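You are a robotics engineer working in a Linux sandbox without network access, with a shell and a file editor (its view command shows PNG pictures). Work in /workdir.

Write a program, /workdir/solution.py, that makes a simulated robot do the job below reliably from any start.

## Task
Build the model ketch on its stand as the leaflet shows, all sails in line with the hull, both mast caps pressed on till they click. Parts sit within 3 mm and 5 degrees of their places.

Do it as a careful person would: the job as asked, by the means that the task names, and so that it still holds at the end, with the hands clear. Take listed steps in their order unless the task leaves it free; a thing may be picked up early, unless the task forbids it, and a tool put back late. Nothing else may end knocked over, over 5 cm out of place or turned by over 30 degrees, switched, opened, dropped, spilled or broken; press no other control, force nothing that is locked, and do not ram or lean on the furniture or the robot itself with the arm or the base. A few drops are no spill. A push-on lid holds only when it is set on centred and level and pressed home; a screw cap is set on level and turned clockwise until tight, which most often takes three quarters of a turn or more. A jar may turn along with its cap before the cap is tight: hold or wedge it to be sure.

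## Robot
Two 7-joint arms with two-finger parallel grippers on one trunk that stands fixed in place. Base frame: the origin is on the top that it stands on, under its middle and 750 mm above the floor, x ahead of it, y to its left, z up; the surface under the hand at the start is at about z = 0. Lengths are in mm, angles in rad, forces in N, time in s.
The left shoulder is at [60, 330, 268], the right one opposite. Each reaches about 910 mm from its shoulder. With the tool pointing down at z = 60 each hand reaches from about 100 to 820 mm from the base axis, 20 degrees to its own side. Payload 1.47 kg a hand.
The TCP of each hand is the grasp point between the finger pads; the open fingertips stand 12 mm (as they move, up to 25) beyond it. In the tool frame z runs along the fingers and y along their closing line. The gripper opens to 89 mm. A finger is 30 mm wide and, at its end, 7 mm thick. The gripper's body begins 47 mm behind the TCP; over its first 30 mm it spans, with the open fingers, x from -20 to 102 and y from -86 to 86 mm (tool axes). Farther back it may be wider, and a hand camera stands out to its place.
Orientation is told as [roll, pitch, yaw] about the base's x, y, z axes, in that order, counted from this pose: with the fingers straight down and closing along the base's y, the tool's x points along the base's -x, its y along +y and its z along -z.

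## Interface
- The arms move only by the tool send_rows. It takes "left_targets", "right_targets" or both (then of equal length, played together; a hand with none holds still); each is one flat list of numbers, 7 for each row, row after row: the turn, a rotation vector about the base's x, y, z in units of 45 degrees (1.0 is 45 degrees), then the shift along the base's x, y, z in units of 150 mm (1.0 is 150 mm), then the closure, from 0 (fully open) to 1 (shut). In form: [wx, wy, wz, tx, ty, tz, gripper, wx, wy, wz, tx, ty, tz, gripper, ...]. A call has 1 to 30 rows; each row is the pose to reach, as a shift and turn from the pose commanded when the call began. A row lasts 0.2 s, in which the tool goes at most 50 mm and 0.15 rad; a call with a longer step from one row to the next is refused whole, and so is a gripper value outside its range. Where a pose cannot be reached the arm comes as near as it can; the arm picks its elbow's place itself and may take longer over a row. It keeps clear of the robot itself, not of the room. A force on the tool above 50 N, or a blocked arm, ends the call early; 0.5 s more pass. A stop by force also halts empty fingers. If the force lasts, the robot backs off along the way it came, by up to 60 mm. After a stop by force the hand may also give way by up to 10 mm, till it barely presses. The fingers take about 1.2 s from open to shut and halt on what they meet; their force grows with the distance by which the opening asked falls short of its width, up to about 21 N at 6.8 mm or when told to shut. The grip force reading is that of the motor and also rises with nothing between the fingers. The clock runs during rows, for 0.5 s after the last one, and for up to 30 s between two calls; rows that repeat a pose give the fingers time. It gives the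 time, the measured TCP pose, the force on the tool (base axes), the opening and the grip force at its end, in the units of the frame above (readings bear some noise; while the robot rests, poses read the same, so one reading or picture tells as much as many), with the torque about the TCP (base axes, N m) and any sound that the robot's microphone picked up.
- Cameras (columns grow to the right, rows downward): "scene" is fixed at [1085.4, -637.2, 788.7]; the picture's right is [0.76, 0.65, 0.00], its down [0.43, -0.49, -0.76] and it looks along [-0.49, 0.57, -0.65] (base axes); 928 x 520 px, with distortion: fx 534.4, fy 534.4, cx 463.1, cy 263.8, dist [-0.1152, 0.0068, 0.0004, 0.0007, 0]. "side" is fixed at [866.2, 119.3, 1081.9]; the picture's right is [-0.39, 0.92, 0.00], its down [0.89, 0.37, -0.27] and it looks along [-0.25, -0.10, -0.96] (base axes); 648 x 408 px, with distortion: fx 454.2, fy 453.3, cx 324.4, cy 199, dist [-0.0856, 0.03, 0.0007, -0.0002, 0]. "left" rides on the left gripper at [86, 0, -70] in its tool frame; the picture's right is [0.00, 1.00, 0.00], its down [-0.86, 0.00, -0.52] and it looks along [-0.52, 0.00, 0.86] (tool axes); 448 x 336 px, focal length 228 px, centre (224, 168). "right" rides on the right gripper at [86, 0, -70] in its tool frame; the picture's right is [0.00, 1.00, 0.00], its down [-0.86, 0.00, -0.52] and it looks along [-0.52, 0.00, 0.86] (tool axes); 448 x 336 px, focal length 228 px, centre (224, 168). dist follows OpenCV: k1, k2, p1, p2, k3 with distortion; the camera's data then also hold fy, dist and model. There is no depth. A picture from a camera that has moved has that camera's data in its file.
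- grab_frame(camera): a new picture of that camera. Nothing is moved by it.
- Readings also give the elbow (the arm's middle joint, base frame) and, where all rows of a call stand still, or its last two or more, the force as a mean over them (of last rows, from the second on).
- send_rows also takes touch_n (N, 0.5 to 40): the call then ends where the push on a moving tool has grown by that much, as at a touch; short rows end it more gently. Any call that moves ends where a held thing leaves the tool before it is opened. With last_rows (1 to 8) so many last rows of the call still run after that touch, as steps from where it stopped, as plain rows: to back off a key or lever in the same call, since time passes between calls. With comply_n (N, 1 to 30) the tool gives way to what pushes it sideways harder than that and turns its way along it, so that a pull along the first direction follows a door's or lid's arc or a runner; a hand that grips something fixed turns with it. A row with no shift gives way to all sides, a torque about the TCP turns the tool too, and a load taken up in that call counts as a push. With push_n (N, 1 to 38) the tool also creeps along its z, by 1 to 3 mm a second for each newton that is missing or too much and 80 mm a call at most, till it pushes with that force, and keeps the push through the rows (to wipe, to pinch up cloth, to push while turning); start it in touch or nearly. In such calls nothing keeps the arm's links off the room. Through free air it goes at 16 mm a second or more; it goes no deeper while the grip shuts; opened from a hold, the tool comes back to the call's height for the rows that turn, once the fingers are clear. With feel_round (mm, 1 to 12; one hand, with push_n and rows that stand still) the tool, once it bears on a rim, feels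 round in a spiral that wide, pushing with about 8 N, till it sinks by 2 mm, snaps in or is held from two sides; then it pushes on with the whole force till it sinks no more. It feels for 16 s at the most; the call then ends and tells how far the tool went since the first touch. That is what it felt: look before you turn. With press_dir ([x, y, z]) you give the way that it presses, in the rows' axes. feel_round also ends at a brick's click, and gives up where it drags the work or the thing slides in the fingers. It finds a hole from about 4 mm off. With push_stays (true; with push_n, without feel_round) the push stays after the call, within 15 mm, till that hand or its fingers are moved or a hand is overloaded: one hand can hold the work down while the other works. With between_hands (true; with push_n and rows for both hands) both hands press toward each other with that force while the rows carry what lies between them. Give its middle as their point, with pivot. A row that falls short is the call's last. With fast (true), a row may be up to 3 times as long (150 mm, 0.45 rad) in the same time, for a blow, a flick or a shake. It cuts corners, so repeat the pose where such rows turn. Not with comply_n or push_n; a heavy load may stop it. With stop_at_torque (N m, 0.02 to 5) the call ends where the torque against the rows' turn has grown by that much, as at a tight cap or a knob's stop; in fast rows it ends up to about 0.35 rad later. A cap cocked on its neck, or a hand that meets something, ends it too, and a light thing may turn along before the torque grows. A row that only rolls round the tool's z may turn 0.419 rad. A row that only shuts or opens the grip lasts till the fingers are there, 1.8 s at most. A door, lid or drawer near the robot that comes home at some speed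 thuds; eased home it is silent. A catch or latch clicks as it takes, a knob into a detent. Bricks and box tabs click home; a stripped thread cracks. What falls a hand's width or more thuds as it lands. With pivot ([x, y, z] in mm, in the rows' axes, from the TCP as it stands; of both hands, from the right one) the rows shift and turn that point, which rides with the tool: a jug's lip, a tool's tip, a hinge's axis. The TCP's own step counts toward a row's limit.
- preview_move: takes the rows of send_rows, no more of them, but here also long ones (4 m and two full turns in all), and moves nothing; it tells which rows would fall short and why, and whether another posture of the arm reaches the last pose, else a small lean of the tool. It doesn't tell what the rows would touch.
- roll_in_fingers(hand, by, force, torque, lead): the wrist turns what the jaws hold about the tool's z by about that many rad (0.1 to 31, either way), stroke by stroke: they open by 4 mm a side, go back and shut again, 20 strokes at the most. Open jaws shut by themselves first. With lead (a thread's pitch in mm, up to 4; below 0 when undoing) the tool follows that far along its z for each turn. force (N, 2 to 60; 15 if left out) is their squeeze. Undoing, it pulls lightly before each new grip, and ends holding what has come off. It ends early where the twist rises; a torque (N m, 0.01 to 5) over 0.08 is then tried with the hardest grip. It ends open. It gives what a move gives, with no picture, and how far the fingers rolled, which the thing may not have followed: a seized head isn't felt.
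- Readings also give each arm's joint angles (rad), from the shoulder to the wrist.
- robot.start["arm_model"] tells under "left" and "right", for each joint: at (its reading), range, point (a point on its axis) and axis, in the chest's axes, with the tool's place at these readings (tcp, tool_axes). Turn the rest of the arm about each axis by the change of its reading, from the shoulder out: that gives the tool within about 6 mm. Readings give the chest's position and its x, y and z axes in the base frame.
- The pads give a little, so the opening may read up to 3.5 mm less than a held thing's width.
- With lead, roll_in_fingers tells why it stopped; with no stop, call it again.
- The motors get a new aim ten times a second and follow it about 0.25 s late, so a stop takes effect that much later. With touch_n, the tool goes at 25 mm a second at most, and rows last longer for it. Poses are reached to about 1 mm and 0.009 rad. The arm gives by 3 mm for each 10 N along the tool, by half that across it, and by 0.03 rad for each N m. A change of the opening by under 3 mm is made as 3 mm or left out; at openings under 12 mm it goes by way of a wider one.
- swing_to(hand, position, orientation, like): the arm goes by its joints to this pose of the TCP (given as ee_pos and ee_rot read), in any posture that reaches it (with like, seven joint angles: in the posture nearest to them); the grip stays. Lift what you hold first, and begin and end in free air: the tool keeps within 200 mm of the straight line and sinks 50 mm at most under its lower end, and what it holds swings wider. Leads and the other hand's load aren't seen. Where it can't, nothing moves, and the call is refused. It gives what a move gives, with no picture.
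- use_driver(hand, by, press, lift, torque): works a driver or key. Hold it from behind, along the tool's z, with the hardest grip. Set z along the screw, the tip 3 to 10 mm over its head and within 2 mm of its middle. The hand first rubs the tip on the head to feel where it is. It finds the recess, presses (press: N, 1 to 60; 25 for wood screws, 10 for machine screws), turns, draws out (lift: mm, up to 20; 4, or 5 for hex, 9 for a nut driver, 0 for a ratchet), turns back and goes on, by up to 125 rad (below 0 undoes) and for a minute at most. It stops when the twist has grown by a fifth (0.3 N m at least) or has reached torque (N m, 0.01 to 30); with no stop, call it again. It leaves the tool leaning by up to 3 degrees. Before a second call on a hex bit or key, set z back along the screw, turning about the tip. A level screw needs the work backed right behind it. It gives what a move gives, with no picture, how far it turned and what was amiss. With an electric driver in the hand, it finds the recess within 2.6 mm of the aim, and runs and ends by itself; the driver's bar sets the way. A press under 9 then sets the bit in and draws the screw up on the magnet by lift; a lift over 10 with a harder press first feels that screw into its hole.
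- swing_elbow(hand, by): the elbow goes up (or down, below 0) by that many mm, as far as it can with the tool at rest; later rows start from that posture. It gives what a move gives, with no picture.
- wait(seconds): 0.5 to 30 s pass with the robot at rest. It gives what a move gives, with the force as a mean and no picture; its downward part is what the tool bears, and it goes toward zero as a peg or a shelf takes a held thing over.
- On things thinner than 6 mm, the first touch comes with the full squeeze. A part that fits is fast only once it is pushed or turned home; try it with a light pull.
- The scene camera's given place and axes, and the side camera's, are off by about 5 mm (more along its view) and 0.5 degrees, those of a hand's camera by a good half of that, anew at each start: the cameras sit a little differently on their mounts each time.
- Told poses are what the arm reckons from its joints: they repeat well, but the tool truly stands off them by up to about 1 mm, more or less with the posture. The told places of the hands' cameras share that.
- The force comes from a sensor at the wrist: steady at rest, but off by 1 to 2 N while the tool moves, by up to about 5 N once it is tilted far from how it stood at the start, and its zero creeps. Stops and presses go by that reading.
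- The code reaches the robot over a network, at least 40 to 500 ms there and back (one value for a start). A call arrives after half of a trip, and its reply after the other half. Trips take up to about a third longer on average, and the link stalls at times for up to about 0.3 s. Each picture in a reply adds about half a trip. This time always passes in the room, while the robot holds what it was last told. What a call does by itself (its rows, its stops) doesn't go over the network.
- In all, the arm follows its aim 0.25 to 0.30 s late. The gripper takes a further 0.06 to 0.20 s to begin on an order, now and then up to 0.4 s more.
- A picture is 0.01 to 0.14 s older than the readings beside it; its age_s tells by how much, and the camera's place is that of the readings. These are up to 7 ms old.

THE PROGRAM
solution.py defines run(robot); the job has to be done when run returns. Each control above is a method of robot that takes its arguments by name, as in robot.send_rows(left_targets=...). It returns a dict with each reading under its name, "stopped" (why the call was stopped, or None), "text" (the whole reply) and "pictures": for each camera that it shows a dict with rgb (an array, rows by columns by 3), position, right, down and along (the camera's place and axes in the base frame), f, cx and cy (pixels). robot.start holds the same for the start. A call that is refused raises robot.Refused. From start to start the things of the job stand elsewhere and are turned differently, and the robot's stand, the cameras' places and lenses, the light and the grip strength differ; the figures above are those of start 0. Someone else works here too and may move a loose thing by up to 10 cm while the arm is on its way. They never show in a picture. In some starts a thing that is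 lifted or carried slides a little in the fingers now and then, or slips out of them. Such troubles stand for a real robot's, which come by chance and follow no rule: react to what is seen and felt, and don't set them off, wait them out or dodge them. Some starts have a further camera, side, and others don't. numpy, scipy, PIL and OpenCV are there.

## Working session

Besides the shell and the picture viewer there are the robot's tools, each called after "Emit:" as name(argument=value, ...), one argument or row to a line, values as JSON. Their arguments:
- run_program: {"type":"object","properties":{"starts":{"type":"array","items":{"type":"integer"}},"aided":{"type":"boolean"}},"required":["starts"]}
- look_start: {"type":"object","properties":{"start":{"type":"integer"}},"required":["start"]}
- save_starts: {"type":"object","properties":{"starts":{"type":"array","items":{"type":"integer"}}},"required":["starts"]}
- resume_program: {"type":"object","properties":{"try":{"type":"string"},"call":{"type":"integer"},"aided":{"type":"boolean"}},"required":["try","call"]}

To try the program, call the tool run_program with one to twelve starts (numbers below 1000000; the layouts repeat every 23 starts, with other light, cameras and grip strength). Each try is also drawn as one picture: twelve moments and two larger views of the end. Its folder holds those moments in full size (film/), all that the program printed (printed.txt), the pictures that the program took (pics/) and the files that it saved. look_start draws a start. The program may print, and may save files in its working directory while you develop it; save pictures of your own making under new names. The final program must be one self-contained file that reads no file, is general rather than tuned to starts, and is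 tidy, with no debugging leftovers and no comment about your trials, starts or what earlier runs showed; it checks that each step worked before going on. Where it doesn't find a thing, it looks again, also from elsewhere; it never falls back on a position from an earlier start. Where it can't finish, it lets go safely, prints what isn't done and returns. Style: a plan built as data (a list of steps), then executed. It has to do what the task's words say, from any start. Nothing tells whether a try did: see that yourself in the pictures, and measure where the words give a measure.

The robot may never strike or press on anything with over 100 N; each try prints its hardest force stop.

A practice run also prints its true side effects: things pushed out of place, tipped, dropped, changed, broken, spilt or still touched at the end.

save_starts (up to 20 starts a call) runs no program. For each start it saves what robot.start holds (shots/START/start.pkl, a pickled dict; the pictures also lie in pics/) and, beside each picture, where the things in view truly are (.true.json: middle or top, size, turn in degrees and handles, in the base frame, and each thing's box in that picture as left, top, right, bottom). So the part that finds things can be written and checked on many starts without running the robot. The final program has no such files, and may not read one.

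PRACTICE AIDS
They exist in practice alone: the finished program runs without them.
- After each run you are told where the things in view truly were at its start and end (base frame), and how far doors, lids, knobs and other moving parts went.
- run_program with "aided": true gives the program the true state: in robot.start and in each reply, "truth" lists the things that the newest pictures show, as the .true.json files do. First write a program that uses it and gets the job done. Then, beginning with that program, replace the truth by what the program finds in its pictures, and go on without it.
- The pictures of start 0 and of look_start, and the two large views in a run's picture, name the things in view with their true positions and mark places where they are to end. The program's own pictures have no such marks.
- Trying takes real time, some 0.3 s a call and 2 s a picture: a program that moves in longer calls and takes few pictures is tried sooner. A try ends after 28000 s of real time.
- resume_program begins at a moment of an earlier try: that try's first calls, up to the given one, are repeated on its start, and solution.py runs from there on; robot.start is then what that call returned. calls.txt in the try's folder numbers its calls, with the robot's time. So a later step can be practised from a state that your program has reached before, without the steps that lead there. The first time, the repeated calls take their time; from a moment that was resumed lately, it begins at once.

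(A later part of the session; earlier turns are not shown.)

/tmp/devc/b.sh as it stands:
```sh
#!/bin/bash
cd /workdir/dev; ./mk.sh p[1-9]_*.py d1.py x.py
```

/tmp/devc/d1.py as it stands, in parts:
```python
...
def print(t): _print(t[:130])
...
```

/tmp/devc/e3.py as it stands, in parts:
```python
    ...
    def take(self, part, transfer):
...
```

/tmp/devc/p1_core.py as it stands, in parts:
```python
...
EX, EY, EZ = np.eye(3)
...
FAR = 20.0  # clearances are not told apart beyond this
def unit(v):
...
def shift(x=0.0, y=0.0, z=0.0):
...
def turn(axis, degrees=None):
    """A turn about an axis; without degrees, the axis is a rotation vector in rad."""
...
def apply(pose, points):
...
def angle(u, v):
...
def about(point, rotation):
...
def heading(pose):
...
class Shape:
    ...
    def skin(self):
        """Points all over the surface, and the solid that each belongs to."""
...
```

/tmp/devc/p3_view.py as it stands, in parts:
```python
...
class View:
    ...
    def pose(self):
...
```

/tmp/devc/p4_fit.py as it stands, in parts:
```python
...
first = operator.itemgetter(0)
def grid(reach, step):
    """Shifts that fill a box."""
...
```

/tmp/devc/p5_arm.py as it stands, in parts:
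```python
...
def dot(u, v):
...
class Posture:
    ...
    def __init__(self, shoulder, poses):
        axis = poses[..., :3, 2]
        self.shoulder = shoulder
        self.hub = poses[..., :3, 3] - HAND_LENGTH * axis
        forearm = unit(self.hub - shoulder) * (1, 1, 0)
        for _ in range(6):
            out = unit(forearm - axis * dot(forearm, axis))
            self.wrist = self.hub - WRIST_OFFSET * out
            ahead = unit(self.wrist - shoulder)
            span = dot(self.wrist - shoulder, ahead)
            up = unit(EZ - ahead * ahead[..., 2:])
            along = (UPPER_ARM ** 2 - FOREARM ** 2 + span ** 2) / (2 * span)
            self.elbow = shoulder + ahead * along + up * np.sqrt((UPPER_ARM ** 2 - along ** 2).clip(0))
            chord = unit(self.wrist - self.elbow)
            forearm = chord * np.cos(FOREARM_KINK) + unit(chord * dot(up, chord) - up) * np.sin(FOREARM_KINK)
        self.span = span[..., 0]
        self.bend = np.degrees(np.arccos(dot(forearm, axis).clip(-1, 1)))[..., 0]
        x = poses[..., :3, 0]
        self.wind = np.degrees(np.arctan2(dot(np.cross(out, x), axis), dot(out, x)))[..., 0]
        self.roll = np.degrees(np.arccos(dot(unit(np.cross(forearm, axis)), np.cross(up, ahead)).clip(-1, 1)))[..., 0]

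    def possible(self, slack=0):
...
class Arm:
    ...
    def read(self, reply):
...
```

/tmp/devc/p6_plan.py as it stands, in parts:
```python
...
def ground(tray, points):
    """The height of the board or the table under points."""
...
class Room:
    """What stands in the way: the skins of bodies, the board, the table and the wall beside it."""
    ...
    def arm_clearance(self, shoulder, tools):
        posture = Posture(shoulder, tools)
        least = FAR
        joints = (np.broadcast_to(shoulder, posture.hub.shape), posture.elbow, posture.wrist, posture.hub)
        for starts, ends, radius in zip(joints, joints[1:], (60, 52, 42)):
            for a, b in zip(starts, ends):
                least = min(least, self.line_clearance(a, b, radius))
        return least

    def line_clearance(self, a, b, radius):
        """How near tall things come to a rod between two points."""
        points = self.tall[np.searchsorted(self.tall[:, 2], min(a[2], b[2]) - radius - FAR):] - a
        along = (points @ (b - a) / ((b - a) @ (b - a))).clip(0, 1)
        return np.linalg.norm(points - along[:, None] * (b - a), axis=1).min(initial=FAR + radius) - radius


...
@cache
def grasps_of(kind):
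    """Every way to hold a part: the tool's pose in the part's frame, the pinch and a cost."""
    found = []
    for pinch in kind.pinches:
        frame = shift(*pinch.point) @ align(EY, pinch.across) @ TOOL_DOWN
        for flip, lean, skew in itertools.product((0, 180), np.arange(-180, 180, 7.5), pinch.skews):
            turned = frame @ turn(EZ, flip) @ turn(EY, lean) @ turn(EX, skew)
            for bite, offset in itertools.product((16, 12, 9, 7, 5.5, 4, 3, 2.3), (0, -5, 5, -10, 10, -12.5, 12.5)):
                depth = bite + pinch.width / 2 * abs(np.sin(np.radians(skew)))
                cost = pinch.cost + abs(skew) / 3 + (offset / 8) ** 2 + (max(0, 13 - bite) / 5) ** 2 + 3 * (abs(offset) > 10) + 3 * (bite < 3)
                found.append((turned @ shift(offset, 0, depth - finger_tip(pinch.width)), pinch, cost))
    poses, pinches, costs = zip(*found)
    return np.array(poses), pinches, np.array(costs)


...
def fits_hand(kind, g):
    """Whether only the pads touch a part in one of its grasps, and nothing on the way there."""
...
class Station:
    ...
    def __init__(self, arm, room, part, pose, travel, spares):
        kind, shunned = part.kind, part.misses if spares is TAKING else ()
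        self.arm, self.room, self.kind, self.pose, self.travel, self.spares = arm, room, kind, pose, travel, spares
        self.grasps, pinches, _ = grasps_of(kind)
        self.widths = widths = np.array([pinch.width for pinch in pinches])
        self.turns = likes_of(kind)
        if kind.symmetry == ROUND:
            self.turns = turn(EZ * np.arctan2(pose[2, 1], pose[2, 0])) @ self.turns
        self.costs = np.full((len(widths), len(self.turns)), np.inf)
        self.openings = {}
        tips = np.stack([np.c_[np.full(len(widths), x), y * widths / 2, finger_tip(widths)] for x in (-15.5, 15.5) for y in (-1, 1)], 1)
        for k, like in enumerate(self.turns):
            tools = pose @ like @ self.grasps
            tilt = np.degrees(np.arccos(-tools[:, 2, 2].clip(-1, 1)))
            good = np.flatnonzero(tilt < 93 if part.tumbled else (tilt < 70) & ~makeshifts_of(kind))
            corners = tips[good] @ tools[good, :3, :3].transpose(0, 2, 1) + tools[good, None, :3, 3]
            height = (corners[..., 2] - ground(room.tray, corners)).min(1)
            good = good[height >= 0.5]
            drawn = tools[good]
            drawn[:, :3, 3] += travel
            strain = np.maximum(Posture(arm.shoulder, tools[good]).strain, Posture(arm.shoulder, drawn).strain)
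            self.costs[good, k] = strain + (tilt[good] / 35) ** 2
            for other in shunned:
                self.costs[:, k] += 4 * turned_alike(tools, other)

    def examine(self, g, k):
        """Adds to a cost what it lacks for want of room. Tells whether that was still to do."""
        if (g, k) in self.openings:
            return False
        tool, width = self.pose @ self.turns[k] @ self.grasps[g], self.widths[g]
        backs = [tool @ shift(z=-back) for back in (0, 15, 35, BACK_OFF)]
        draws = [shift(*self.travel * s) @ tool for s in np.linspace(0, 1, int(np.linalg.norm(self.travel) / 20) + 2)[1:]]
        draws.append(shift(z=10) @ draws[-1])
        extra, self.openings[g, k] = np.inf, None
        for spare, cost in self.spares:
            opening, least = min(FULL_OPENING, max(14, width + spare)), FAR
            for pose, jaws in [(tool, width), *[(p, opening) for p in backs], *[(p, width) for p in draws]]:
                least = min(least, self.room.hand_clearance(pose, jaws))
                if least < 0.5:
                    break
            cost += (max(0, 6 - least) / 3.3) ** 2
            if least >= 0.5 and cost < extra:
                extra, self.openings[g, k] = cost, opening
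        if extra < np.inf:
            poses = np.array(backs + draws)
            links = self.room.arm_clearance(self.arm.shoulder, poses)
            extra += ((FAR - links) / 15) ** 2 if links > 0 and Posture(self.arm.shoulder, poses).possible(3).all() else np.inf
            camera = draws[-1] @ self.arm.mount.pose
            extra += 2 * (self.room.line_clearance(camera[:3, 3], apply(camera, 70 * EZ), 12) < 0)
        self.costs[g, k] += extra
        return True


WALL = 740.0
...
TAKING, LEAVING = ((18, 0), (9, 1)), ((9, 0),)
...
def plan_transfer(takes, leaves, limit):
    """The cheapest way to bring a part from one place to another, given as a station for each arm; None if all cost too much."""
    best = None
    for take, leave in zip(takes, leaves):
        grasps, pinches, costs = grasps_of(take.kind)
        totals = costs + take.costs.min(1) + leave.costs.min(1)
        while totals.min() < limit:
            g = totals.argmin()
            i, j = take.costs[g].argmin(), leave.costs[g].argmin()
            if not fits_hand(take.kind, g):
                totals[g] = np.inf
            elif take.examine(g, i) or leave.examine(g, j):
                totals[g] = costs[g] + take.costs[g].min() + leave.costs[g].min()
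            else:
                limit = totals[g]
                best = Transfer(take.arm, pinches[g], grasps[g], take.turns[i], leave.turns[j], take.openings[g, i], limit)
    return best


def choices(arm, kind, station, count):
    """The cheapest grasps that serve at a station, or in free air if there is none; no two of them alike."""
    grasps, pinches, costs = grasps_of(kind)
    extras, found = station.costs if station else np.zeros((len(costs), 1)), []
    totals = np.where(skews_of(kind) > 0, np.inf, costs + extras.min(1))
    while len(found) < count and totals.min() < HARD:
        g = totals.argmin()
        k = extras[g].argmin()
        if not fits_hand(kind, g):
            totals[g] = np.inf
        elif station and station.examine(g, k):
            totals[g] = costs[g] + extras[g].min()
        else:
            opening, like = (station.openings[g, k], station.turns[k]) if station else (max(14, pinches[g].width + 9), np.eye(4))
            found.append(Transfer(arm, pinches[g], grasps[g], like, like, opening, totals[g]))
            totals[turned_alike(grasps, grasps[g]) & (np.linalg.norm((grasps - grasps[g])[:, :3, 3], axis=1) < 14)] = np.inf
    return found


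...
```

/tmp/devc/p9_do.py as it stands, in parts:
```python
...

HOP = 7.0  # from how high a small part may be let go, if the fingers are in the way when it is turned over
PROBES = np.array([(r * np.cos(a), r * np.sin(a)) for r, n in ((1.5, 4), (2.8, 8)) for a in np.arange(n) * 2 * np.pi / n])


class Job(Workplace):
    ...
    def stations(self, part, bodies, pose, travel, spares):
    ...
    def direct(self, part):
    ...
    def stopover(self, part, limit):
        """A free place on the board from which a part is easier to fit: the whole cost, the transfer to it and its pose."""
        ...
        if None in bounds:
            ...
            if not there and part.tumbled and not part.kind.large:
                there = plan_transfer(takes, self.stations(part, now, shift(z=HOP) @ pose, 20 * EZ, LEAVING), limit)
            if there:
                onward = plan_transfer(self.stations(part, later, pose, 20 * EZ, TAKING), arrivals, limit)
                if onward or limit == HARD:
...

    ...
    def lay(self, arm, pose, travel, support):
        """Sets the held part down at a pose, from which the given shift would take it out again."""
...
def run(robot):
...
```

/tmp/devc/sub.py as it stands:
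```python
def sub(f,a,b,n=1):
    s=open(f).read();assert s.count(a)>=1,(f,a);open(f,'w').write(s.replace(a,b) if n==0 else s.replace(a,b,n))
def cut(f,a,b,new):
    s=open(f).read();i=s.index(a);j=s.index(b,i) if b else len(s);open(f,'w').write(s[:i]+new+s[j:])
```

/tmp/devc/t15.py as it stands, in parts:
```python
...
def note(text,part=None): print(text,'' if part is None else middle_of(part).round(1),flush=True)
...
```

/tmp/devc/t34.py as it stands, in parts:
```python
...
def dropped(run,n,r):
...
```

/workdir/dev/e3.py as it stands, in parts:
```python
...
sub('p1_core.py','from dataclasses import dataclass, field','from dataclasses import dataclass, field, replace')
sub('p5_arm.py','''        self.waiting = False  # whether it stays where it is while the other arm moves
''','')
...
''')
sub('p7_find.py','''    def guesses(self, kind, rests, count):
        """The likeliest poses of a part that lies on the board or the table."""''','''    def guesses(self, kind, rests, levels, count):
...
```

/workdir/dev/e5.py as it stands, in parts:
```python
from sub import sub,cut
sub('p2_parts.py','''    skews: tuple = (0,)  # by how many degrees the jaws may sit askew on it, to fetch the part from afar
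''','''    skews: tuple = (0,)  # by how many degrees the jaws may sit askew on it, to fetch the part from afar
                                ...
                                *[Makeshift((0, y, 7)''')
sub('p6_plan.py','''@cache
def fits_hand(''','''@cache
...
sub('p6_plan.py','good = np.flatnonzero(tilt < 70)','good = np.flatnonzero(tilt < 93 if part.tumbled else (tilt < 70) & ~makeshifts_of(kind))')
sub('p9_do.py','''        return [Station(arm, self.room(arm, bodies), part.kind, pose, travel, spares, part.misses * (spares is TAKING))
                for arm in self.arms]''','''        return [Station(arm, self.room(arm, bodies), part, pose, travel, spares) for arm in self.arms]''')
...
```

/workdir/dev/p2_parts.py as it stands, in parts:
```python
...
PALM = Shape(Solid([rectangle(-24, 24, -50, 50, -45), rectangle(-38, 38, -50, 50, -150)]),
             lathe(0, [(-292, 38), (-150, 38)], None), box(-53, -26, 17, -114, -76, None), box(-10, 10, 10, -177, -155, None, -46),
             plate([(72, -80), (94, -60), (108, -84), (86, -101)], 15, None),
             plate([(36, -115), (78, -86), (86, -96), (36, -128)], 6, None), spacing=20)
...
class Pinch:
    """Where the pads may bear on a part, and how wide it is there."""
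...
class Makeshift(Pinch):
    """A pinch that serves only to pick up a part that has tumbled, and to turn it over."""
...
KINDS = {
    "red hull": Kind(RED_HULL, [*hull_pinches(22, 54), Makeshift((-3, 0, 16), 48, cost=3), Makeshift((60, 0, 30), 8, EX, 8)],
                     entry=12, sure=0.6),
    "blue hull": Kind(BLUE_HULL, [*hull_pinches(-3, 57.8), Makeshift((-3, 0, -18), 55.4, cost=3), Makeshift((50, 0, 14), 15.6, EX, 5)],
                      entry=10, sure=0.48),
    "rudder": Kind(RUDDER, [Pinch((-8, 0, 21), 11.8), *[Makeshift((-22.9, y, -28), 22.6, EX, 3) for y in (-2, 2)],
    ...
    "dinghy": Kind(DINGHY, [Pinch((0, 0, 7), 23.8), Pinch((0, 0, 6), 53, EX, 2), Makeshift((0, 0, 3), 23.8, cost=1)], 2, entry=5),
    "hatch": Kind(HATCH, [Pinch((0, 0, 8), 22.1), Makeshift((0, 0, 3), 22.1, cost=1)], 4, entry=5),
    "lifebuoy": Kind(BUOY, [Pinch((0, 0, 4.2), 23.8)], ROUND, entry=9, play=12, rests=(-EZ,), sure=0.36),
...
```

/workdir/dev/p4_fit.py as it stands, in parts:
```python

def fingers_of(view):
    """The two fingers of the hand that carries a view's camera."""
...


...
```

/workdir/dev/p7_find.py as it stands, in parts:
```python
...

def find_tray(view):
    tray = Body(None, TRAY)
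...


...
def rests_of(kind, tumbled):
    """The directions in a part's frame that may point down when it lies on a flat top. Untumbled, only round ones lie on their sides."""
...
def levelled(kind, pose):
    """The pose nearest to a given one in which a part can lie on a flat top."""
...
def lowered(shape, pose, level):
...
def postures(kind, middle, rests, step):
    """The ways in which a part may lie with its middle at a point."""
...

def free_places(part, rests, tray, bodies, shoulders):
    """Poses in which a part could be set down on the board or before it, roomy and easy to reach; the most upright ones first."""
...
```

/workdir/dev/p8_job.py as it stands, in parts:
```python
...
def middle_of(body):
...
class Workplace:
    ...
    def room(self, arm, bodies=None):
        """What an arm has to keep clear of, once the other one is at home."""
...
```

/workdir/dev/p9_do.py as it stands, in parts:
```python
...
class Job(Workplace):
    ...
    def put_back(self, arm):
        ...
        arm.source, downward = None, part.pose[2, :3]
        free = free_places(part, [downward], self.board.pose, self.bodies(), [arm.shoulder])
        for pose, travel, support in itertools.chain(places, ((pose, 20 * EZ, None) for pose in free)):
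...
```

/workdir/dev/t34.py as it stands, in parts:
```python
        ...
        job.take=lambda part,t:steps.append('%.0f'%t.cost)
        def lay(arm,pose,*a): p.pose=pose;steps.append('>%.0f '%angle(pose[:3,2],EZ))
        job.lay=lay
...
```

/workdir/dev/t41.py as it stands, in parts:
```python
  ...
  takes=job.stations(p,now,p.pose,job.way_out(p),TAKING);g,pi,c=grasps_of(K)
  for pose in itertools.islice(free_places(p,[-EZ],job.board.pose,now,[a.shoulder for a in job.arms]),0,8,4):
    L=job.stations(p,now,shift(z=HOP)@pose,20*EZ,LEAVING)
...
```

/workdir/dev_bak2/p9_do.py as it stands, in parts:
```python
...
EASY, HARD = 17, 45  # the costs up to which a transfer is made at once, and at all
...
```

```bash
cd /workdir/dev; python - <<'E'
from sub import sub,cut
sub('p5_arm.py',"""        self.roll = np.degrees(np.arccos(dot(unit(np.cross(forearm, axis)), np.cross(up, ahead)).clip(-1, 1)))[..., 0]
""","""        self.axle = unit(np.cross(forearm, axis))
        self.roll = np.degrees(np.arccos(dot(self.axle, np.cross(up, ahead)).clip(-1, 1)))[..., 0]
""")
cut('p6_plan.py',"        least = FAR\n        joints =","    def line_clearance","""        links = ((np.broadcast_to(shoulder, posture.hub.shape), posture.elbow, 60), (posture.elbow, posture.wrist, 52),
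                 (posture.wrist - 38 * posture.axle, posture.wrist + 38 * posture.axle, 42), (posture.wrist, posture.hub, 42))
        return min(self.line_clearance(a, b, radius) for starts, ends, radius in links for a, b in zip(starts, ends))

""")
sub('p6_plan.py',"""            good = good[height >= 0.5]
""","""            good = good[(height >= 0.5) & ((tools[good, 2, :3] @ PALM.corners.T).min(1) + tools[good, 2, 3] > 0)]
""")
sub('p7_find.py',"def fingers_of(view):",'''def toppling(part, pose):
    """A pose just above a given one from which a part falls into that. It leans toward the way the part lies now."""
    axis = np.cross(pose[:3, :3] @ part.pose[2, :3], EZ)
    leans = [about(apply(pose, part.shape.centroid), turn(axis, a)) @ pose for a in range(0, 60, 3)]
    lows = np.array([apply(lean, part.shape.corners)[:, 2].min() for lean in leans])
    return lowered(part.shape, leans[int(0.6 * lows.argmin())], lows[0] + HOP)


def fingers_of(view):''')
sub('p7_find.py',"def find_tray(view):","HOP = 7.0  # from how high a small part may be let go, if the fingers are in the way when it is turned over\n\n\ndef find_tray(view):")
cut('p9_do.py',"HOP = 7.0","PROBES","")
sub('p9_do.py',"""                there = plan_transfer(takes, self.stations(part, now, shift(z=HOP) @ pose, 20 * EZ, LEAVING), limit)
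            if there:
""","""                release = toppling(part, pose)
                there = plan_transfer(takes, self.stations(part, now, release, 20 * EZ, LEAVING), limit)
            if there:
""")
E
grep -n "def stopover" -A26 p9_do.py
```

```text
44:    def stopover(self, part, limit):
45-        """A free place on the board from which a part is easier to fit: the whole cost, the transfer to it and its pose."""
46-        now, later = self.bodies(part), self.foreseen(part)
47-        takes, arrivals = self.stations(part, now, part.pose, self.way_out(part), TAKING), self.arrivals(part)
48-        bounds = [plan_transfer(ends, ends, limit) for ends in (takes, arrivals)]
49-        if None in bounds:
50-            return None
51-        found, enough = [], sum(bound.cost for bound in bounds) + 10
52-        for pose in free_places(part, rests_of(part.kind, part.tumbled), self.board.pose, now + later, [arm.shoulder for arm in self.arms]):
53-            there = plan_transfer(takes, self.stations(part, now, pose, 20 * EZ, LEAVING), limit)
54-            if not there and part.tumbled and not part.kind.large:
55-                there = plan_transfer(takes, self.stations(part, now, shift(z=HOP) @ pose, 20 * EZ, LEAVING), limit)
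56-            if there:
57-                onward = plan_transfer(self.stations(part, later, pose, 20 * EZ, TAKING), arrivals, limit)
58-                if onward or limit == HARD:
59-                    found.append((there.cost + (onward.cost if onward else 2 * HARD + angle(pose[:3, 2], EZ) / 3), there, pose))
60-                    enough += 0.5 if onward else 5
61-            if found and min(found, key=first)[0] < enough:
62-                break
63-        note(f"  stopovers {[round(float(f[0])) for f in found]} enough {enough:.0f}")
64-        return min(found, key=first, default=None)
65-
66-    def make_handy(self, part):
67-        """Moves a part to a better place if it would be hard to take to its seat from where it lies."""
68-        for _ in range(3):
69-            direct = part.support and self.direct(part)
70-            if not direct or direct.cost > EASY:Traceback (most recent call last):
  File "<stdin>", line 14, in <module>
  File "/workdir/dev/sub.py", line 2, in sub
    s=open(f).read();assert s.count(a)>=1,(f,a);open(f,'w').write(s.replace(a,b) if n==0 else s.replace(a,b,n))
                            ^^^^^^^^^^^^^
AssertionError: ('p7_find.py', 'def fingers_of(view):')
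```

```bash
cd /workdir/dev; python - <<'E'
from sub import sub,cut
s=open('p7_find.py').read().rstrip('\n')+'''


def toppling(part, pose):
    """A pose just above a given one from which a part falls into that. It leans toward the way the part lies now."""
    axis = np.cross(pose[:3, :3] @ part.pose[2, :3], EZ)
    leans = [about(apply(pose, part.shape.centroid), turn(axis, a)) @ pose for a in range(0, 60, 3)]
    lows = np.array([apply(lean, part.shape.corners)[:, 2].min() for lean in leans])
    return lowered(part.shape, leans[int(0.6 * lows.argmin())], lows[0] + HOP)
'''
open('p7_find.py','w').write(s)
sub('p7_find.py',"def find_tray(view):","HOP = 7.0  # from how high a small part may be let go, if the fingers are in the way when it is turned over\n\n\ndef find_tray(view):")
cut('p9_do.py',"HOP = 7.0","PROBES","")
cut('p9_do.py',"            there = plan_transfer(takes, self.stations(part, now, pose","            if found and min","""            for release in [pose, toppling(part, pose)] if part.tumbled and not part.kind.large else [pose]:
                there = plan_transfer(takes, self.stations(part, now, release, 20 * EZ, LEAVING), limit)
                if there:
                    onward = plan_transfer(self.stations(part, later, pose, 20 * EZ, TAKING), arrivals, limit)
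                    if onward or limit == HARD:
                        found.append((there.cost + (onward.cost if onward else 2 * HARD + angle(pose[:3, 2], EZ) / 3), there, release))
                        enough += 0.5 if onward else 5
                    break
""")
sub('p9_do.py',"direct = part.support and self.direct(part)","direct = part.support and not part.tumbled and self.direct(part)")
sub('p2_parts.py',"[Pinch((0, 0, 8), 22.1), Makeshift((0, 0, 3), 22.1, cost=1)]","[Pinch((0, 0, 8), 22.1), *[Makeshift((5, 0, z), 22.1, cost=1) for z in (3, 10)]]")
sub('t34.py',"def lay(arm,pose,*a): p.pose=pose;","def lay(arm,pose,*a): pose=levelled(p.kind,pose);p.pose=lowered(p.shape,pose,ground(job.board.pose,pose[:3,3]));")
E
./b.sh; R=030_start1,030_start4,030_start5,030_start7,030_start10,030_start14; (timeout 400 python t34.py $R 'hatch' 3 1 &  timeout 400 python t34.py $R 'dinghy' 3 1; wait)
```

```text
hatch [-0. -0. -1.] d12(6s) | d5(3s) | d4(5s)
dinghy [-0. -0. -1.] FAIL@12,-133(33s) | d5(2s) | d15(7s)
dinghy [ 0.  -0.4  0.9] R5+4(122s) | R5+4(81s) | R9+10(66s)
```

```bash
cd /workdir/dev; cat > t43.py <<'E'
from t34 import *
import cProfile,pstats
n=sys.argv[2];K=KINDS[n];r=rests_of(K,True)[int(sys.argv[3])]
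job,p=dropped(sys.argv[1],n,r);print(middle_of(p))
G=Job.stopover.__globals__;_pt=G['plan_transfer'];t0=time.time()
def pt(a,b,l):
    t1=time.time();t=_pt(a,b,l)
    if t or time.time()-t1>1: print('%.0f %.1fs'%(time.time()-t0,time.time()-t1),a[0].pose[:3,3].round(),angle(a[0].pose[:3,2],EZ).round(),b[0].pose[:3,3].round(),angle(b[0].pose[:3,2],EZ).round(),t and round(t.cost),flush=True)
    return t
G['plan_transfer']=pt
cProfile.run('job.stopover(p,HARD)','/tmp/w/p');pstats.Stats('/tmp/w/p').sort_stats('cumtime').print_stats(14)
E
timeout 300 python t43.py 030_start1 hatch 1 1 2>&1 | cut -c1-150 | grep -v "^$" | tail -50
```

```text
25 1.4s [624. 110.  25.] 180.0 [477. 178.  32.] 111.0 10
28 1.3s [624. 110.  25.] 180.0 [474. 184.  32.] 111.0 11
34 5.6s [624. 110.  25.] 180.0 [480. 178.  32.] 111.0 14
44 7.9s [624. 110.  25.] 180.0 [484. 178.  32.] 111.0 None
45 1.4s [624. 110.  25.] 180.0 [486. 181.  32.] 111.0 None
48 1.4s [624. 110.  25.] 180.0 [484. 190.  32.] 111.0 None
50 1.3s [624. 110.  25.] 180.0 [480. 191.  32.] 111.0 None
50 0.0s [624. 110.  25.] 180.0 [475. 187.  32.] 111.0 10
54 1.9s [624. 110.  25.] 180.0 [ 484. -200.   32.] 111.0 None
57 0.1s [624. 110.  25.] 180.0 [487. 418.  21.] 111.0 10
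57 0.0s [624. 110.  25.] 180.0 [486. 421.  21.] 111.0 9
62 1.8s [624. 110.  25.] 180.0 [ 480. -212.   32.] 111.0 None
64 2.4s [624. 110.  25.] 180.0 [ 484. -212.   32.] 111.0 None
66 1.4s [624. 110.  25.] 180.0 [ 486. -209.   32.] 111.0 None
68 1.9s [624. 110.  25.] 180.0 [ 480. -199.   32.] 111.0 None
69 0.1s [624. 110.  25.] 180.0 [ 477. -200.   32.] 111.0 12
70 0.0s [624. 110.  25.] 180.0 [ 475. -203.   32.] 111.0 13
71 0.4s [624. 110.  25.] 180.0 [480. 184.  25.] 180.0 7
71 0.0s [624. 110.  25.] 180.0 [480. 184.  25.] 180.0 4
72 0.3s [624. 110.  25.] 180.0 [480. 184.  25.] 180.0 5
72 0.1s [624. 110.  25.] 180.0 [480. 418.  14.] 180.0 4
72 0.0s [624. 110.  25.] 180.0 [480. 418.  14.] 180.0 4
72 0.0s [624. 110.  25.] 180.0 [480. 418.  14.] 180.0 4
72 0.0s [624. 110.  25.] 180.0 [ 480. -206.   25.] 180.0 3
73 0.0s [624. 110.  25.] 180.0 [ 480. -206.   25.] 180.0 4
73 0.3s [624. 110.  25.] 180.0 [ 480. -206.   25.] 180.0 6
73 0.0s [624. 110.  25.] 180.0 [ 402. -518.   14.] 180.0 5
73 0.0s [624. 110.  25.] 180.0 [ 402. -518.   14.] 180.0 5
74 0.0s [624. 110.  25.] 180.0 [ 402. -518.   14.] 180.0 5
74 0.1s [624. 110.  25.] 180.0 [376. 288.  14.] 180.0 5
74 0.1s [624. 110.  25.] 180.0 [376. 288.  14.] 180.0 5
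Mon Dec 28 01:28:55 2026    /tmp/w/p
         15687292 function calls (15601134 primitive calls) in 74.026 seconds
   Ordered by: cumulative time
   List reduced from 263 to 14 due to restriction <14>
   ncalls  tottime  percall  cumtime  percall filename:lineno(function)
        1    0.000    0.000   74.026   74.026 {built-in method builtins.exec}
        1    0.001    0.001   74.026   74.026 <string>:1(<module>)
        1    0.006    0.006   74.026   74.026 /workdir/dev/p9_do.py:43(stopover)
      141    0.002    0.000   60.284    0.428 /workdir/dev/t43.py:6(pt)
      141    0.185    0.001   60.269    0.427 /workdir/dev/p6_plan.py:261(plan_transfer)
    62306    0.958    0.000   59.131    0.001 /workdir/dev/p6_plan.py:211(examine)
    83665    0.228    0.000   51.315    0.001 /workdir/dev/p6_plan.py:39(hand_clearance)
    87707    2.625    0.000   23.057    0.000 /workdir/dev/p6_plan.py:56(hand_distance)
    83665   22.028    0.000   23.016    0.000 /workdir/dev/p6_plan.py:26(near)
   150234    7.666    0.000   20.306    0.000 /workdir/dev/p1_core.py:221(distance)
      141    0.029    0.000   13.536    0.096 /workdir/dev/p9_do.py:17(stations)
      282    3.402    0.012   13.095    0.046 /workdir/dev/p6_plan.py:186(__init__)
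  1421669   10.099    0.000   10.099    0.000 {method 'reduce' of 'numpy.ufunc' objects}
     8143    2.305    0.000    9.182    0.001 /workdir/dev/p5_arm.py:21(__init__)
```

```bash
cd /workdir/dev; python - <<'E'
from sub import sub,cut
sub('p6_plan.py',"""@cache
def grasps_of(kind):""","""BITES = list(itertools.product((16, 12, 9, 7, 5.5, 4, 3, 2.3), (0, -5, 5, -10, 10, -12.5, 12.5)))  # how deep, and how far off the pads' middle


@cache
def grasps_of(kind):""")
sub('p6_plan.py',"for bite, offset in itertools.product((16, 12, 9, 7, 5.5, 4, 3, 2.3), (0, -5, 5, -10, 10, -12.5, 12.5)):","for bite, offset in BITES:")
sub('p6_plan.py',"        extra, self.openings[g, k] = np.inf, None\n","        extra, room, self.openings[g, k] = np.inf, -np.inf, None\n")
sub('p6_plan.py',"""            cost += (max(0, 6 - least) / 3.3) ** 2
""","""            room, cost = max(room, least), cost + (max(0, 6 - least) / 3.3) ** 2
""")
sub('p6_plan.py',"""            links = self.room.arm_clearance(self.arm.shoulder, poses)
            extra += ((FAR - links) / 15) ** 2 if links > 0 and""","""            room = self.room.arm_clearance(self.arm.shoulder, poses)
            extra += ((FAR - room) / 15) ** 2 if room > 0 and""")
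sub('p6_plan.py',"""        self.costs[g, k] += extra
""","""        self.costs[g, k] += extra
        alike = g - g % len(BITES) + np.arange(len(BITES))  # what stops one grasp also stops those close to it
        self.costs[alike[np.linalg.norm((self.grasps[alike] - self.grasps[g])[:, :3, 3], axis=1) < -room], k] = np.inf
""")
cut('p9_do.py',"        for pose in free_places(part, rests_of","    def make_handy","""        for rest in sorted(rests_of(part.kind, part.tumbled), key=lambda rest: rest[2]):
            for pose in free_places(part, rest, self.board.pose, now + later, [arm.shoulder for arm in self.arms]):
                for release in [pose, toppling(part, pose)] if part.tumbled and not part.kind.large else [pose]:
                    there = plan_transfer(takes, self.stations(part, now, release, 20 * EZ, LEAVING), limit)
                    if there:
                        onward = plan_transfer(self.stations(part, later, pose, 20 * EZ, TAKING), arrivals, limit)
                        if onward or limit == HARD:
                            found.append((there.cost + (onward.cost if onward else 2 * HARD), there, release))
                            enough += 0.5 if onward else 10
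                        break
                if found and min(found, key=first)[0] < enough:
                    break
            if found:
                note(f"  stopovers {[round(float(f[0])) for f in found]} enough {enough:.0f}")
                return min(found, key=first)
        return None

""")
sub('p9_do.py',"free_places(part, [downward], self","free_places(part, downward, self")
cut('p7_find.py',"def free_places","def toppling",'''def free_places(part, rest, tray, bodies, shoulders):
    """Poses in which a part could be set down on one of its sides, on the board or before it; roomy and near ones first."""
    kind, shape, ranked = part.kind, part.shape, []
    things = cKDTree(Room(tray, bodies).points[:, :2])
    spots = apply(tray, grid((470, 286, 0), 26) + (15, 96, 0))
    spots[:, 2] = ground(tray, spots)
    distances = np.linalg.norm((spots[:, None] - shoulders)[..., :2], axis=2)
    reach = (np.abs(distances.min(1) - 430) / 80) ** 2 + np.linalg.norm(spots - middle_of(part), axis=1) / 250
    for pose in postures(kind, np.zeros(3), [rest], 30):
        pose = lowered(shape, turn(EZ, heading(tray)) @ pose, 0)
        shadow = np.unique(np.round(apply(pose, shape.skin[0])[:, :2] / 10), axis=0) * 10
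        gaps = things.query(spots[:, None, :2] + shadow, distance_upper_bound=50)[0].min(1)
        costs = np.where(gaps > 16, reach + ((50 - gaps).clip(0) / 15) ** 2, np.inf)
        for _ in range(5):
            k = costs.argmin()
            ranked.append((costs[k], shift(*spots[k]) @ pose))
            costs[np.linalg.norm(spots - spots[k], axis=1) < 120] = np.inf
    return [pose for cost, pose in sorted(ranked, key=first)[:36] if cost < np.inf]


''')
sub('t40.py','free_places(p,[-EZ]','free_places(p,-EZ');sub('t41.py','free_places(p,[-EZ]','free_places(p,-EZ')
E
./b.sh; R=030_start1,030_start4,030_start5,030_start7,030_start10,030_start14; (timeout 300 python t34.py $R 'hatch' 3 1 &  timeout 300 python t34.py $R 'dinghy,cabin' 2 2; wait)
```

```text
hatch [-0. -0. -1.] d12(3s) | d5(2s) | d4(4s)
dinghy [-0. -0. -1.] d5(2s) | d20(31s)Traceback (most recent call last):
  File "/workdir/dev/t34.py", line 31, in <module>
    job.make_handy(p);d=job.direct(p);R=None if d else job.relay(p)
    ~~~~~~~~~~~~~~^^^
  File "/workdir/dev/p9_do.py", line 78, in make_handy
    part.handy = bool(direct or self.relay(part))
                                ~~~~~~~~~~^^^^^^
  File "/workdir/dev/p9_do.py", line 41, in relay
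    return plan_relay(*self.ends(part), DESPERATE)
  File "/workdir/dev/p6_plan.py", line 349, in plan_relay
    if all(meeting(*pair) for pair in zip(relay, relay[1:])):
       ~~~^^^^^^^^^^^^^^^^^^^^^^^^^^^^^^^^^^^^^^^^^^^^^^^^^^
  File "/workdir/dev/p6_plan.py", line 349, in <genexpr>
    if all(meeting(*pair) for pair in zip(relay, relay[1:])):
           ~~~~~~~^^^^^^^
  File "/workdir/dev/p6_plan.py", line 342, in <lambda>
    meeting = cache(lambda giver, taker: meeting_of(giver, taker, kind.shape, takes[0].room))
                                         ~~~~~~~~~~^^^^^^^^^^^^^^^^^^^^^^^^^^^^^^^^^^^^^^^^^
  File "/workdir/dev/p6_plan.py", line 322, in meeting_of
    if angle(left.grasp[:3, 2], right.grasp[:3, 2]) < 60 or not (hands_apart(left, right) and hands_apart(right, left)):
                                                                 ~~~~~~~~~~~^^^^^^^^^^^^^
  File "/workdir/dev/p6_plan.py", line 311, in hands_apart
    return all(hand_distance(points + back * EZ, opening) > 6
               for back, opening in ((0, one.opening), (0, one.pinch.width), (20, one.opening), (45, one.opening)))
  File "/workdir/dev/p6_plan.py", line 311, in <genexpr>
    return all(hand_distance(points + back * EZ, opening) > 6
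               ~~~~~~~~~~~~~^^^^^^^^^^^^^^^^^^^^^^^^^^^^^
  File "/workdir/dev/p6_plan.py", line 60, in hand_distance
    least = FINGER_BULK.distance(folded - (0, opening / 2, finger_tip(opening)))
                                              ~~~~~~~~^~~
TypeError: unsupported operand type(s) for /: 'NoneType' and 'int'
Traceback (most recent call last):
  File "/workdir/dev/t34.py", line 31, in <module>
    job.make_handy(p);d=job.direct(p);R=None if d else job.relay(p)
    ~~~~~~~~~~~~~~^^^
  File "/workdir/dev/p9_do.py", line 78, in make_handy
    part.handy = bool(direct or self.relay(part))
                                ~~~~~~~~~~^^^^^^
  File "/workdir/dev/p9_do.py", line 41, in relay
    return plan_relay(*self.ends(part), DESPERATE)
  File "/workdir/dev/p6_plan.py", line 349, in plan_relay
    if all(meeting(*pair) for pair in zip(relay, relay[1:])):
       ~~~^^^^^^^^^^^^^^^^^^^^^^^^^^^^^^^^^^^^^^^^^^^^^^^^^^
  File "/workdir/dev/p6_plan.py", line 349, in <genexpr>
    if all(meeting(*pair) for pair in zip(relay, relay[1:])):
           ~~~~~~~^^^^^^^
  File "/workdir/dev/p6_plan.py", line 342, in <lambda>
    meeting = cache(lambda giver, taker: meeting_of(giver, taker, kind.shape, takes[0].room))
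                                         ~~~~~~~~~~^^^^^^^^^^^^^^^^^^^^^^^^^^^^^^^^^^^^^^^^^
  File "/workdir/dev/p6_plan.py", line 322, in meeting_of
    if angle(left.grasp[:3, 2], right.grasp[:3, 2]) < 60 or not (hands_apart(left, right) and hands_apart(right, left)):
                                                                 ~~~~~~~~~~~^^^^^^^^^^^^^
  File "/workdir/dev/p6_plan.py", line 311, in hands_apart
    return all(hand_distance(points + back * EZ, opening) > 6
  File "/workdir/dev/p6_plan.py", line 311, in <genexpr>
    return all(hand_distance(points + back * EZ, opening) > 6
               ~~~~~~~~~~~~~^^^^^^^^^^^^^^^^^^^^^^^^^^^^^
  File "/workdir/dev/p6_plan.py", line 60, in hand_distance
    least = FINGER_BULK.distance(folded - (0, opening / 2, finger_tip(opening)))
                                              ~~~~~~~~^~~
TypeError: unsupported operand type(s) for /: 'NoneType' and 'int'
```

```bash
cd /workdir/dev; python - <<'E'
from sub import sub,cut
sub('p6_plan.py',"""            if not fits_hand(take.kind, g):
                totals[g] = np.inf
            elif take.examine(g, i) or leave.examine(g, j):
                totals[g] = costs[g] + take.costs[g].min() + leave.costs[g].min()
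""","""            total = costs[g] + take.costs[g, i] + leave.costs[g, j]
            if total > totals[g]:
                totals[g] = total
            elif not fits_hand(take.kind, g):
                totals[g] = np.inf
            elif not (take.examine(g, i) or leave.examine(g, j)):
""")
sub('p6_plan.py',"""            else:
                limit = totals[g]
                best""","""                limit = total
                best""")
sub('p6_plan.py',"""        if not fits_hand(kind, g):
            totals[g] = np.inf
        elif station and station.examine(g, k):
            totals[g] = costs[g] + extras[g].min()
        else:
""","""        if costs[g] + extras[g, k] > totals[g]:
            totals[g] = costs[g] + extras[g, k]
        elif not fits_hand(kind, g):
            totals[g] = np.inf
        elif not (station and station.examine(g, k)):
""")
E
grep -n -A22 "^def plan_transfer" p6_plan.py; ./b.sh; R=030_start1,030_start4,030_start5,030_start7,030_start10,030_start14; (timeout 300 python t34.py $R 'hatch' 3 1 &  timeout 300 python t34.py $R 'dinghy,cabin' 2 2; wait)
```

```text
266:def plan_transfer(takes, leaves, limit):
267-    """The cheapest way to bring a part from one place to another, given as a station for each arm; None if all cost too much."""
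268-    best = None
269-    for take, leave in zip(takes, leaves):
270-        grasps, pinches, costs = grasps_of(take.kind)
271-        totals = costs + take.costs.min(1) + leave.costs.min(1)
272-        while totals.min() < limit:
273-            g = totals.argmin()
274-            i, j = take.costs[g].argmin(), leave.costs[g].argmin()
275-            total = costs[g] + take.costs[g, i] + leave.costs[g, j]
276-            if total > totals[g]:
277-                totals[g] = total
278-            elif not fits_hand(take.kind, g):
279-                totals[g] = np.inf
280-            elif not (take.examine(g, i) or leave.examine(g, j)):
281-                limit = total
282-                best = Transfer(take.arm, pinches[g], grasps[g], take.turns[i], leave.turns[j], take.openings[g, i], limit)
283-    return best
284-
285-
286-def choices(arm, kind, station, count):
287-    """The cheapest grasps that serve at a station, or in free air if there is none; no two of them alike."""
288-    grasps, pinches, costs = grasps_of(kind)
dinghy [-0. -0. -1.] d5(2s) | 18>0 d11(6s)
hatch [-0. -0. -1.] d12(2s) | d5(2s) | d4(3s)
dinghy [ 0.  -0.4  0.9] 13>154 R5+4(69s) | 13>154 R5+4(68s)
hatch [0. 0. 1.] 9>90 11>0 d6(69s) | 8>90 10>0 d4(66s) | 16>90 12>0 d6(41s)
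dinghy [-0.   0.9  0.5] R7+4(28s) | FAIL@13,-116(10s)
dinghy [ 0.  1. -0.] FAIL@39,214(12s) | 17>0 d5(6s)
cabin [-0. -0. -1.] d3(1s) | d2(0s)
cabin [-0.  1. -0.] 4>0 d3(3s) | FAIL@23,-289(9s)
hatch [ 0. -1.  0.] FAIL@36,144(11s) | 7>0 d4(13s) | 7>0 d4(15s)
cabin [ 0.  -0.6  0.8] FAIL@37,-237(8s) | 9>90 7>0 d2(25s)
cabin [ 0.5 -0.   0.9] 13>0 d2(6s) | 6>90 d12(15s)
```

```bash
cd /workdir/dev
R=030_start1,030_start4,030_start5,030_start7,030_start10,030_start14; rm -rf /tmp/devc; cp -r /workdir/dev /tmp/devc; cd /tmp/devc; (nohup sh -c "timeout 2000 python t34.py $R 'red hull,blue hull,cask,main cap,lifebuoy,bowsprit,short mast,long mast,rudder,topsail,small sail,large sail,foresail' 3 1 > /tmp/w/a.txt 2>&1" >/dev/null 2>&1 &)
```

```text
(no output)
```

Emit:
run_program(
  starts=[4,5,7,10],
  aided=true,
)

```text
start 4: the program ran to its end; ended at 2048 s after 1419 calls; force stops 0; side effects: none; picture: runs/032_start4/film.png
truly, at the start (base frame, mm): red lower hull middle [625.0, -330.0, 28.0], turned 90.0 degrees; blue upper hull middle [625.0, 130.0, 34.0], turned 90.0 degrees; rudder middle [550.0, -452.0, 49.0], turned 90.0 degrees; bowsprit middle [550.0, 209.0, 25.0], turned -79.0 degrees; deck cabin middle [500.0, -443.0, 25.0], turned 177.0 degrees; lifebuoy middle [683.0, -279.0, 4.0], turned -70.0 degrees; water cask middle [560.0, -80.0, 21.0], turned 146.0 degrees; dinghy middle [510.0, -290.0, 19.0], turned 156.0 degrees; fore hatch middle [662.0, -65.0, 18.0], turned 121.0 degrees; long mast middle [475.0, 295.0, 109.0], turned 90.0 degrees; short mast middle [475.0, -495.0, 71.0], turned 90.0 degrees; large sail middle [360.0, -396.0, 75.0], turned 90.0 degrees; topsail middle [360.0, 256.0, 42.0], turned 90.0 degrees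; small sail middle [445.0, -399.0, 63.0], turned 90.0 degrees; foresail middle [440.0, 188.0, 84.0], turned 90.0 degrees; mast cap middle [566.0, -272.0, 18.0], turned -1.0 degrees
truly, at the end (base frame, mm): red lower hull middle [450.0, -109.0, 58.0], turned 90.0 degrees; blue upper hull middle [450.0, -109.0, 88.0], turned 91.0 degrees; rudder middle [451.0, -259.0, 78.0], turned 91.0 degrees; bowsprit middle [448.0, 53.0, 91.0], turned -142.0 degrees; deck cabin middle [451.0, -177.0, 101.0], turned 91.0 degrees; lifebuoy middle [451.0, -177.0, 111.0], turned -20.0 degrees; water cask middle [451.0, -144.0, 97.0], turned 28.0 degrees; dinghy middle [450.0, -101.0, 95.0], turned 90.0 degrees; fore hatch middle [450.0, -39.0, 94.0], turned 91.0 degrees; long mast middle [450.0, -67.0, 185.0], turned -146.0 degrees; short mast middle [451.0, -211.0, 147.0], turned 68.0 degrees; large sail middle [450.0, -127.0, 175.0], turned 90.0 degrees; topsail middle [450.0, -106.0, 236.0], turned 90.0 degrees; small sail middle [450.0, -249.0, 162.0], turned 89.0 degrees; foresail middle [449.0, 22.0, 160.0], turned 91.0 degrees; mast cap middle [450.0, -69.0, 280.0], turned 95.0 degrees
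The ketch is built.

start 5: the program ran to its end; ended at 1667 s after 765 calls; force stops 0; side effects: none; picture: runs/032_start5/film.png
truly, at the start (base frame, mm): red lower hull middle [825.0, -330.0, 28.0], turned 90.0 degrees; blue upper hull middle [823.0, 119.0, 34.0], turned 90.0 degrees; rudder middle [750.0, -452.0, 49.0], turned 90.0 degrees; bowsprit middle [750.0, 209.0, 25.0], turned -76.0 degrees; deck cabin middle [706.0, -571.0, 15.0], turned -115.0 degrees; lifebuoy middle [856.0, -77.0, 15.0], turned 157.0 degrees; water cask middle [672.0, 40.0, 21.0], turned 34.0 degrees; dinghy middle [714.0, -297.0, 19.0], turned -40.0 degrees; fore hatch middle [735.0, -12.0, 18.0], turned 45.0 degrees; long mast middle [675.0, 295.0, 109.0], turned 90.0 degrees; short mast middle [675.0, -495.0, 71.0], turned 90.0 degrees; large sail middle [560.0, -396.0, 75.0], turned 90.0 degrees; topsail middle [560.0, 256.0, 42.0], turned 90.0 degrees; small sail middle [645.0, -399.0, 63.0], turned 90.0 degrees; foresail middle [640.0, 188.0, 84.0], turned 90.0 degrees; mast cap middle [669.0, 103.0, 18.0], turned -166.0 degrees
truly, at the end (base frame, mm): red lower hull middle [650.0, -109.0, 58.0], turned 90.0 degrees; blue upper hull middle [823.0, 120.0, 34.0], turned 90.0 degrees; rudder middle [750.0, -452.0, 49.0], turned 90.0 degrees; bowsprit middle [750.0, 210.0, 25.0], turned -55.0 degrees; deck cabin middle [706.0, -571.0, 15.0], turned -115.0 degrees; lifebuoy middle [856.0, -77.0, 15.0], turned 157.0 degrees; water cask middle [449.0, 186.0, 10.0], turned -41.0 degrees; dinghy middle [714.0, -297.0, 19.0], turned -40.0 degrees; fore hatch middle [735.0, -12.0, 18.0], turned 45.0 degrees; long mast middle [675.0, 295.0, 109.0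], turned 90.0 degrees; short mast middle [675.0, -495.0, 71.0], turned 90.0 degrees; large sail middle [560.0, -396.0, 75.0], turned 90.0 degrees; topsail middle [560.0, 256.0, 41.0], turned 90.0 degrees; small sail middle [645.0, -399.0, 62.0], turned 90.0 degrees; foresail middle [640.0, 189.0, 84.0], turned 90.0 degrees; mast cap middle [477.0, 266.0, 7.0], turned 75.0 degrees
[856/192 t707 c348 v55] SETBACK the red hull cannot be made out in the hand
[1202/255 t1048 c523 v83] SETBACK the arm falls short
[1317/298 t1163 c566 v91] SETBACK no grasp serves for the blue hull
[1436/337 t1277 c611 v99] SETBACK no grasp serves for the blue hull
[1487/350 t1338 c636 v103] SETBACK the arm falls short
[1604/390 t1451 c679 v111] SETBACK no grasp serves for the blue hull
[1655/403 t1514 c706 v115] SETBACK the arm falls short
[1785/448 t1631 c750 v123] SETBACK no grasp serves for the blue hull
Stopped: no grasp serves for the blue hull. Not done: fit blue hull, fit rudder, fit bowsprit, fit cask, fit hatch, fit dinghy, fi

start 7: the program ran to its end; ended at 2713 s after 1856 calls; force stops 0; side effects: none; picture: runs/032_start7/film.png
truly, at the start (base frame, mm): red lower hull middle [699.0, -433.0, 28.0], turned -105.0 degrees; blue upper hull middle [675.0, 180.0, 34.0], turned 90.0 degrees; rudder middle [600.0, -402.0, 49.0], turned 90.0 degrees; bowsprit middle [600.0, 259.0, 25.0], turned -85.0 degrees; deck cabin middle [587.0, -507.0, 15.0], turned 172.0 degrees; lifebuoy middle [717.0, -172.0, 15.0], turned 50.0 degrees; water cask middle [705.0, -68.0, 21.0], turned 180.0 degrees; dinghy middle [558.0, 165.0, 19.0], turned 107.0 degrees; fore hatch middle [540.0, 277.0, 18.0], turned -132.0 degrees; long mast middle [525.0, 345.0, 109.0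], turned 90.0 degrees; short mast middle [525.0, -445.0, 71.0], turned 90.0 degrees; large sail middle [410.0, -346.0, 75.0], turned 90.0 degrees; topsail middle [410.0, 306.0, 42.0], turned 90.0 degrees; small sail middle [495.0, -349.0, 63.0], turned 90.0 degrees; foresail middle [490.0, 238.0, 84.0], turned 90.0 degrees; mast cap middle [672.0, -76.0, 18.0], turned -97.0 degrees
truly, at the end (base frame, mm): red lower hull middle [500.0, -59.0, 58.0], turned 90.0 degrees; blue upper hull middle [500.0, -60.0, 88.0], turned 90.0 degrees; rudder middle [501.0, -210.0, 78.0], turned 90.0 degrees; bowsprit middle [499.0, 102.0, 91.0], turned -116.0 degrees; deck cabin middle [500.0, -127.0, 101.0], turned 90.0 degrees; lifebuoy middle [500.0, -128.0, 111.0], turned -61.0 degrees; water cask middle [500.0, -94.0, 97.0], turned 74.0 degrees; dinghy middle [500.0, -52.0, 95.0], turned -90.0 degrees; fore hatch middle [499.0, 11.0, 94.0], turned 90.0 degrees; long mast middle [500.0, -17.0, 185.0], turned -79.0 degrees; short mast middle [500.0, -161.0, 147.0], turned -102.0 degrees; large sail middle [499.0, -78.0, 175.0], turned 90.0 degrees; topsail middle [499.0, -57.0, 236.0], turned 89.0 degrees; small sail middle [499.0, -200.0, 162.0], turned 89.0 degrees; foresail middle [499.0, 71.0, 160.0], turned 90.0 degrees; mast cap middle [431.0, 80.0, 18.0], turned -129.0 degrees
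[313/76 t239 c127 v23] SETBACK the dinghy slipped out
[2383/309 t2002 c1427 v251] SETBACK the mizzen cap does not go in
[2501/324 t2111 c1491 v256] SETBACK the arm falls short
[2775/353 t2481 c1735 v297] SETBACK the mizzen cap is nowhere to be seen
Stopped: dev: no more searching. Not done: fit mizzen cap, press mizzen cap, fit main cap, press main cap, check rudder, check bow

start 10: the program ran to its end; ended at 2347 s after 1483 calls; force stops 0; side effects: none; picture: runs/032_start10/film.png
truly, at the start (base frame, mm): red lower hull middle [775.0, -280.0, 28.0], turned 90.0 degrees; blue upper hull middle [808.0, 275.0, 34.0], turned -95.0 degrees; rudder middle [700.0, -402.0, 49.0], turned 90.0 degrees; bowsprit middle [700.0, 259.0, 25.0], turned -87.0 degrees; deck cabin middle [638.0, -285.0, 25.0], turned 155.0 degrees; lifebuoy middle [753.0, -100.0, 15.0], turned 139.0 degrees; water cask middle [678.0, 78.0, 21.0], turned 85.0 degrees; dinghy middle [621.0, -215.0, 19.0], turned 149.0 degrees; fore hatch middle [694.0, -65.0, 18.0], turned -63.0 degrees; long mast middle [625.0, 345.0, 109.0], turned 90.0 degrees; short mast middle [625.0, -445.0, 71.0], turned 90.0 degrees; large sail middle [510.0, -346.0, 75.0], turned 90.0 degrees; topsail middle [510.0, 306.0, 42.0], turned 90.0 degrees; small sail middle [595.0, -349.0, 63.0], turned 90.0 degrees; foresail middle [590.0, 238.0, 84.0], turned 90.0 degrees; mast cap middle [653.0, 228.0, 18.0], turned -178.0 degrees
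truly, at the end (base frame, mm): red lower hull middle [600.0, -59.0, 58.0], turned 90.0 degrees; blue upper hull middle [600.0, -59.0, 88.0], turned 90.0 degrees; rudder middle [600.0, -210.0, 78.0], turned 90.0 degrees; bowsprit middle [599.0, 103.0, 91.0], turned -50.0 degrees; deck cabin middle [599.0, -126.0, 101.0], turned -90.0 degrees; lifebuoy middle [599.0, -126.0, 111.0], turned -157.0 degrees; water cask middle [599.0, -93.0, 97.0], turned 28.0 degrees; dinghy middle [600.0, -52.0, 95.0], turned 90.0 degrees; fore hatch middle [599.0, 11.0, 94.0], turned -180.0 degrees; long mast middle [599.0, -17.0, 185.0], turned 41.0 degrees; short mast middle [600.0, -161.0, 147.0], turned 5.0 degrees; large sail middle [600.0, -77.0, 175.0], turned 91.0 degrees; topsail middle [600.0, -57.0, 236.0], turned 91.0 degrees; small sail middle [599.0, -199.0, 162.0], turned 89.0 degrees; foresail middle [601.0, 72.0, 160.0], turned 90.0 degrees; mast cap middle [599.0, -20.0, 281.0], turned 98.0 degrees
The ketch is built.
```

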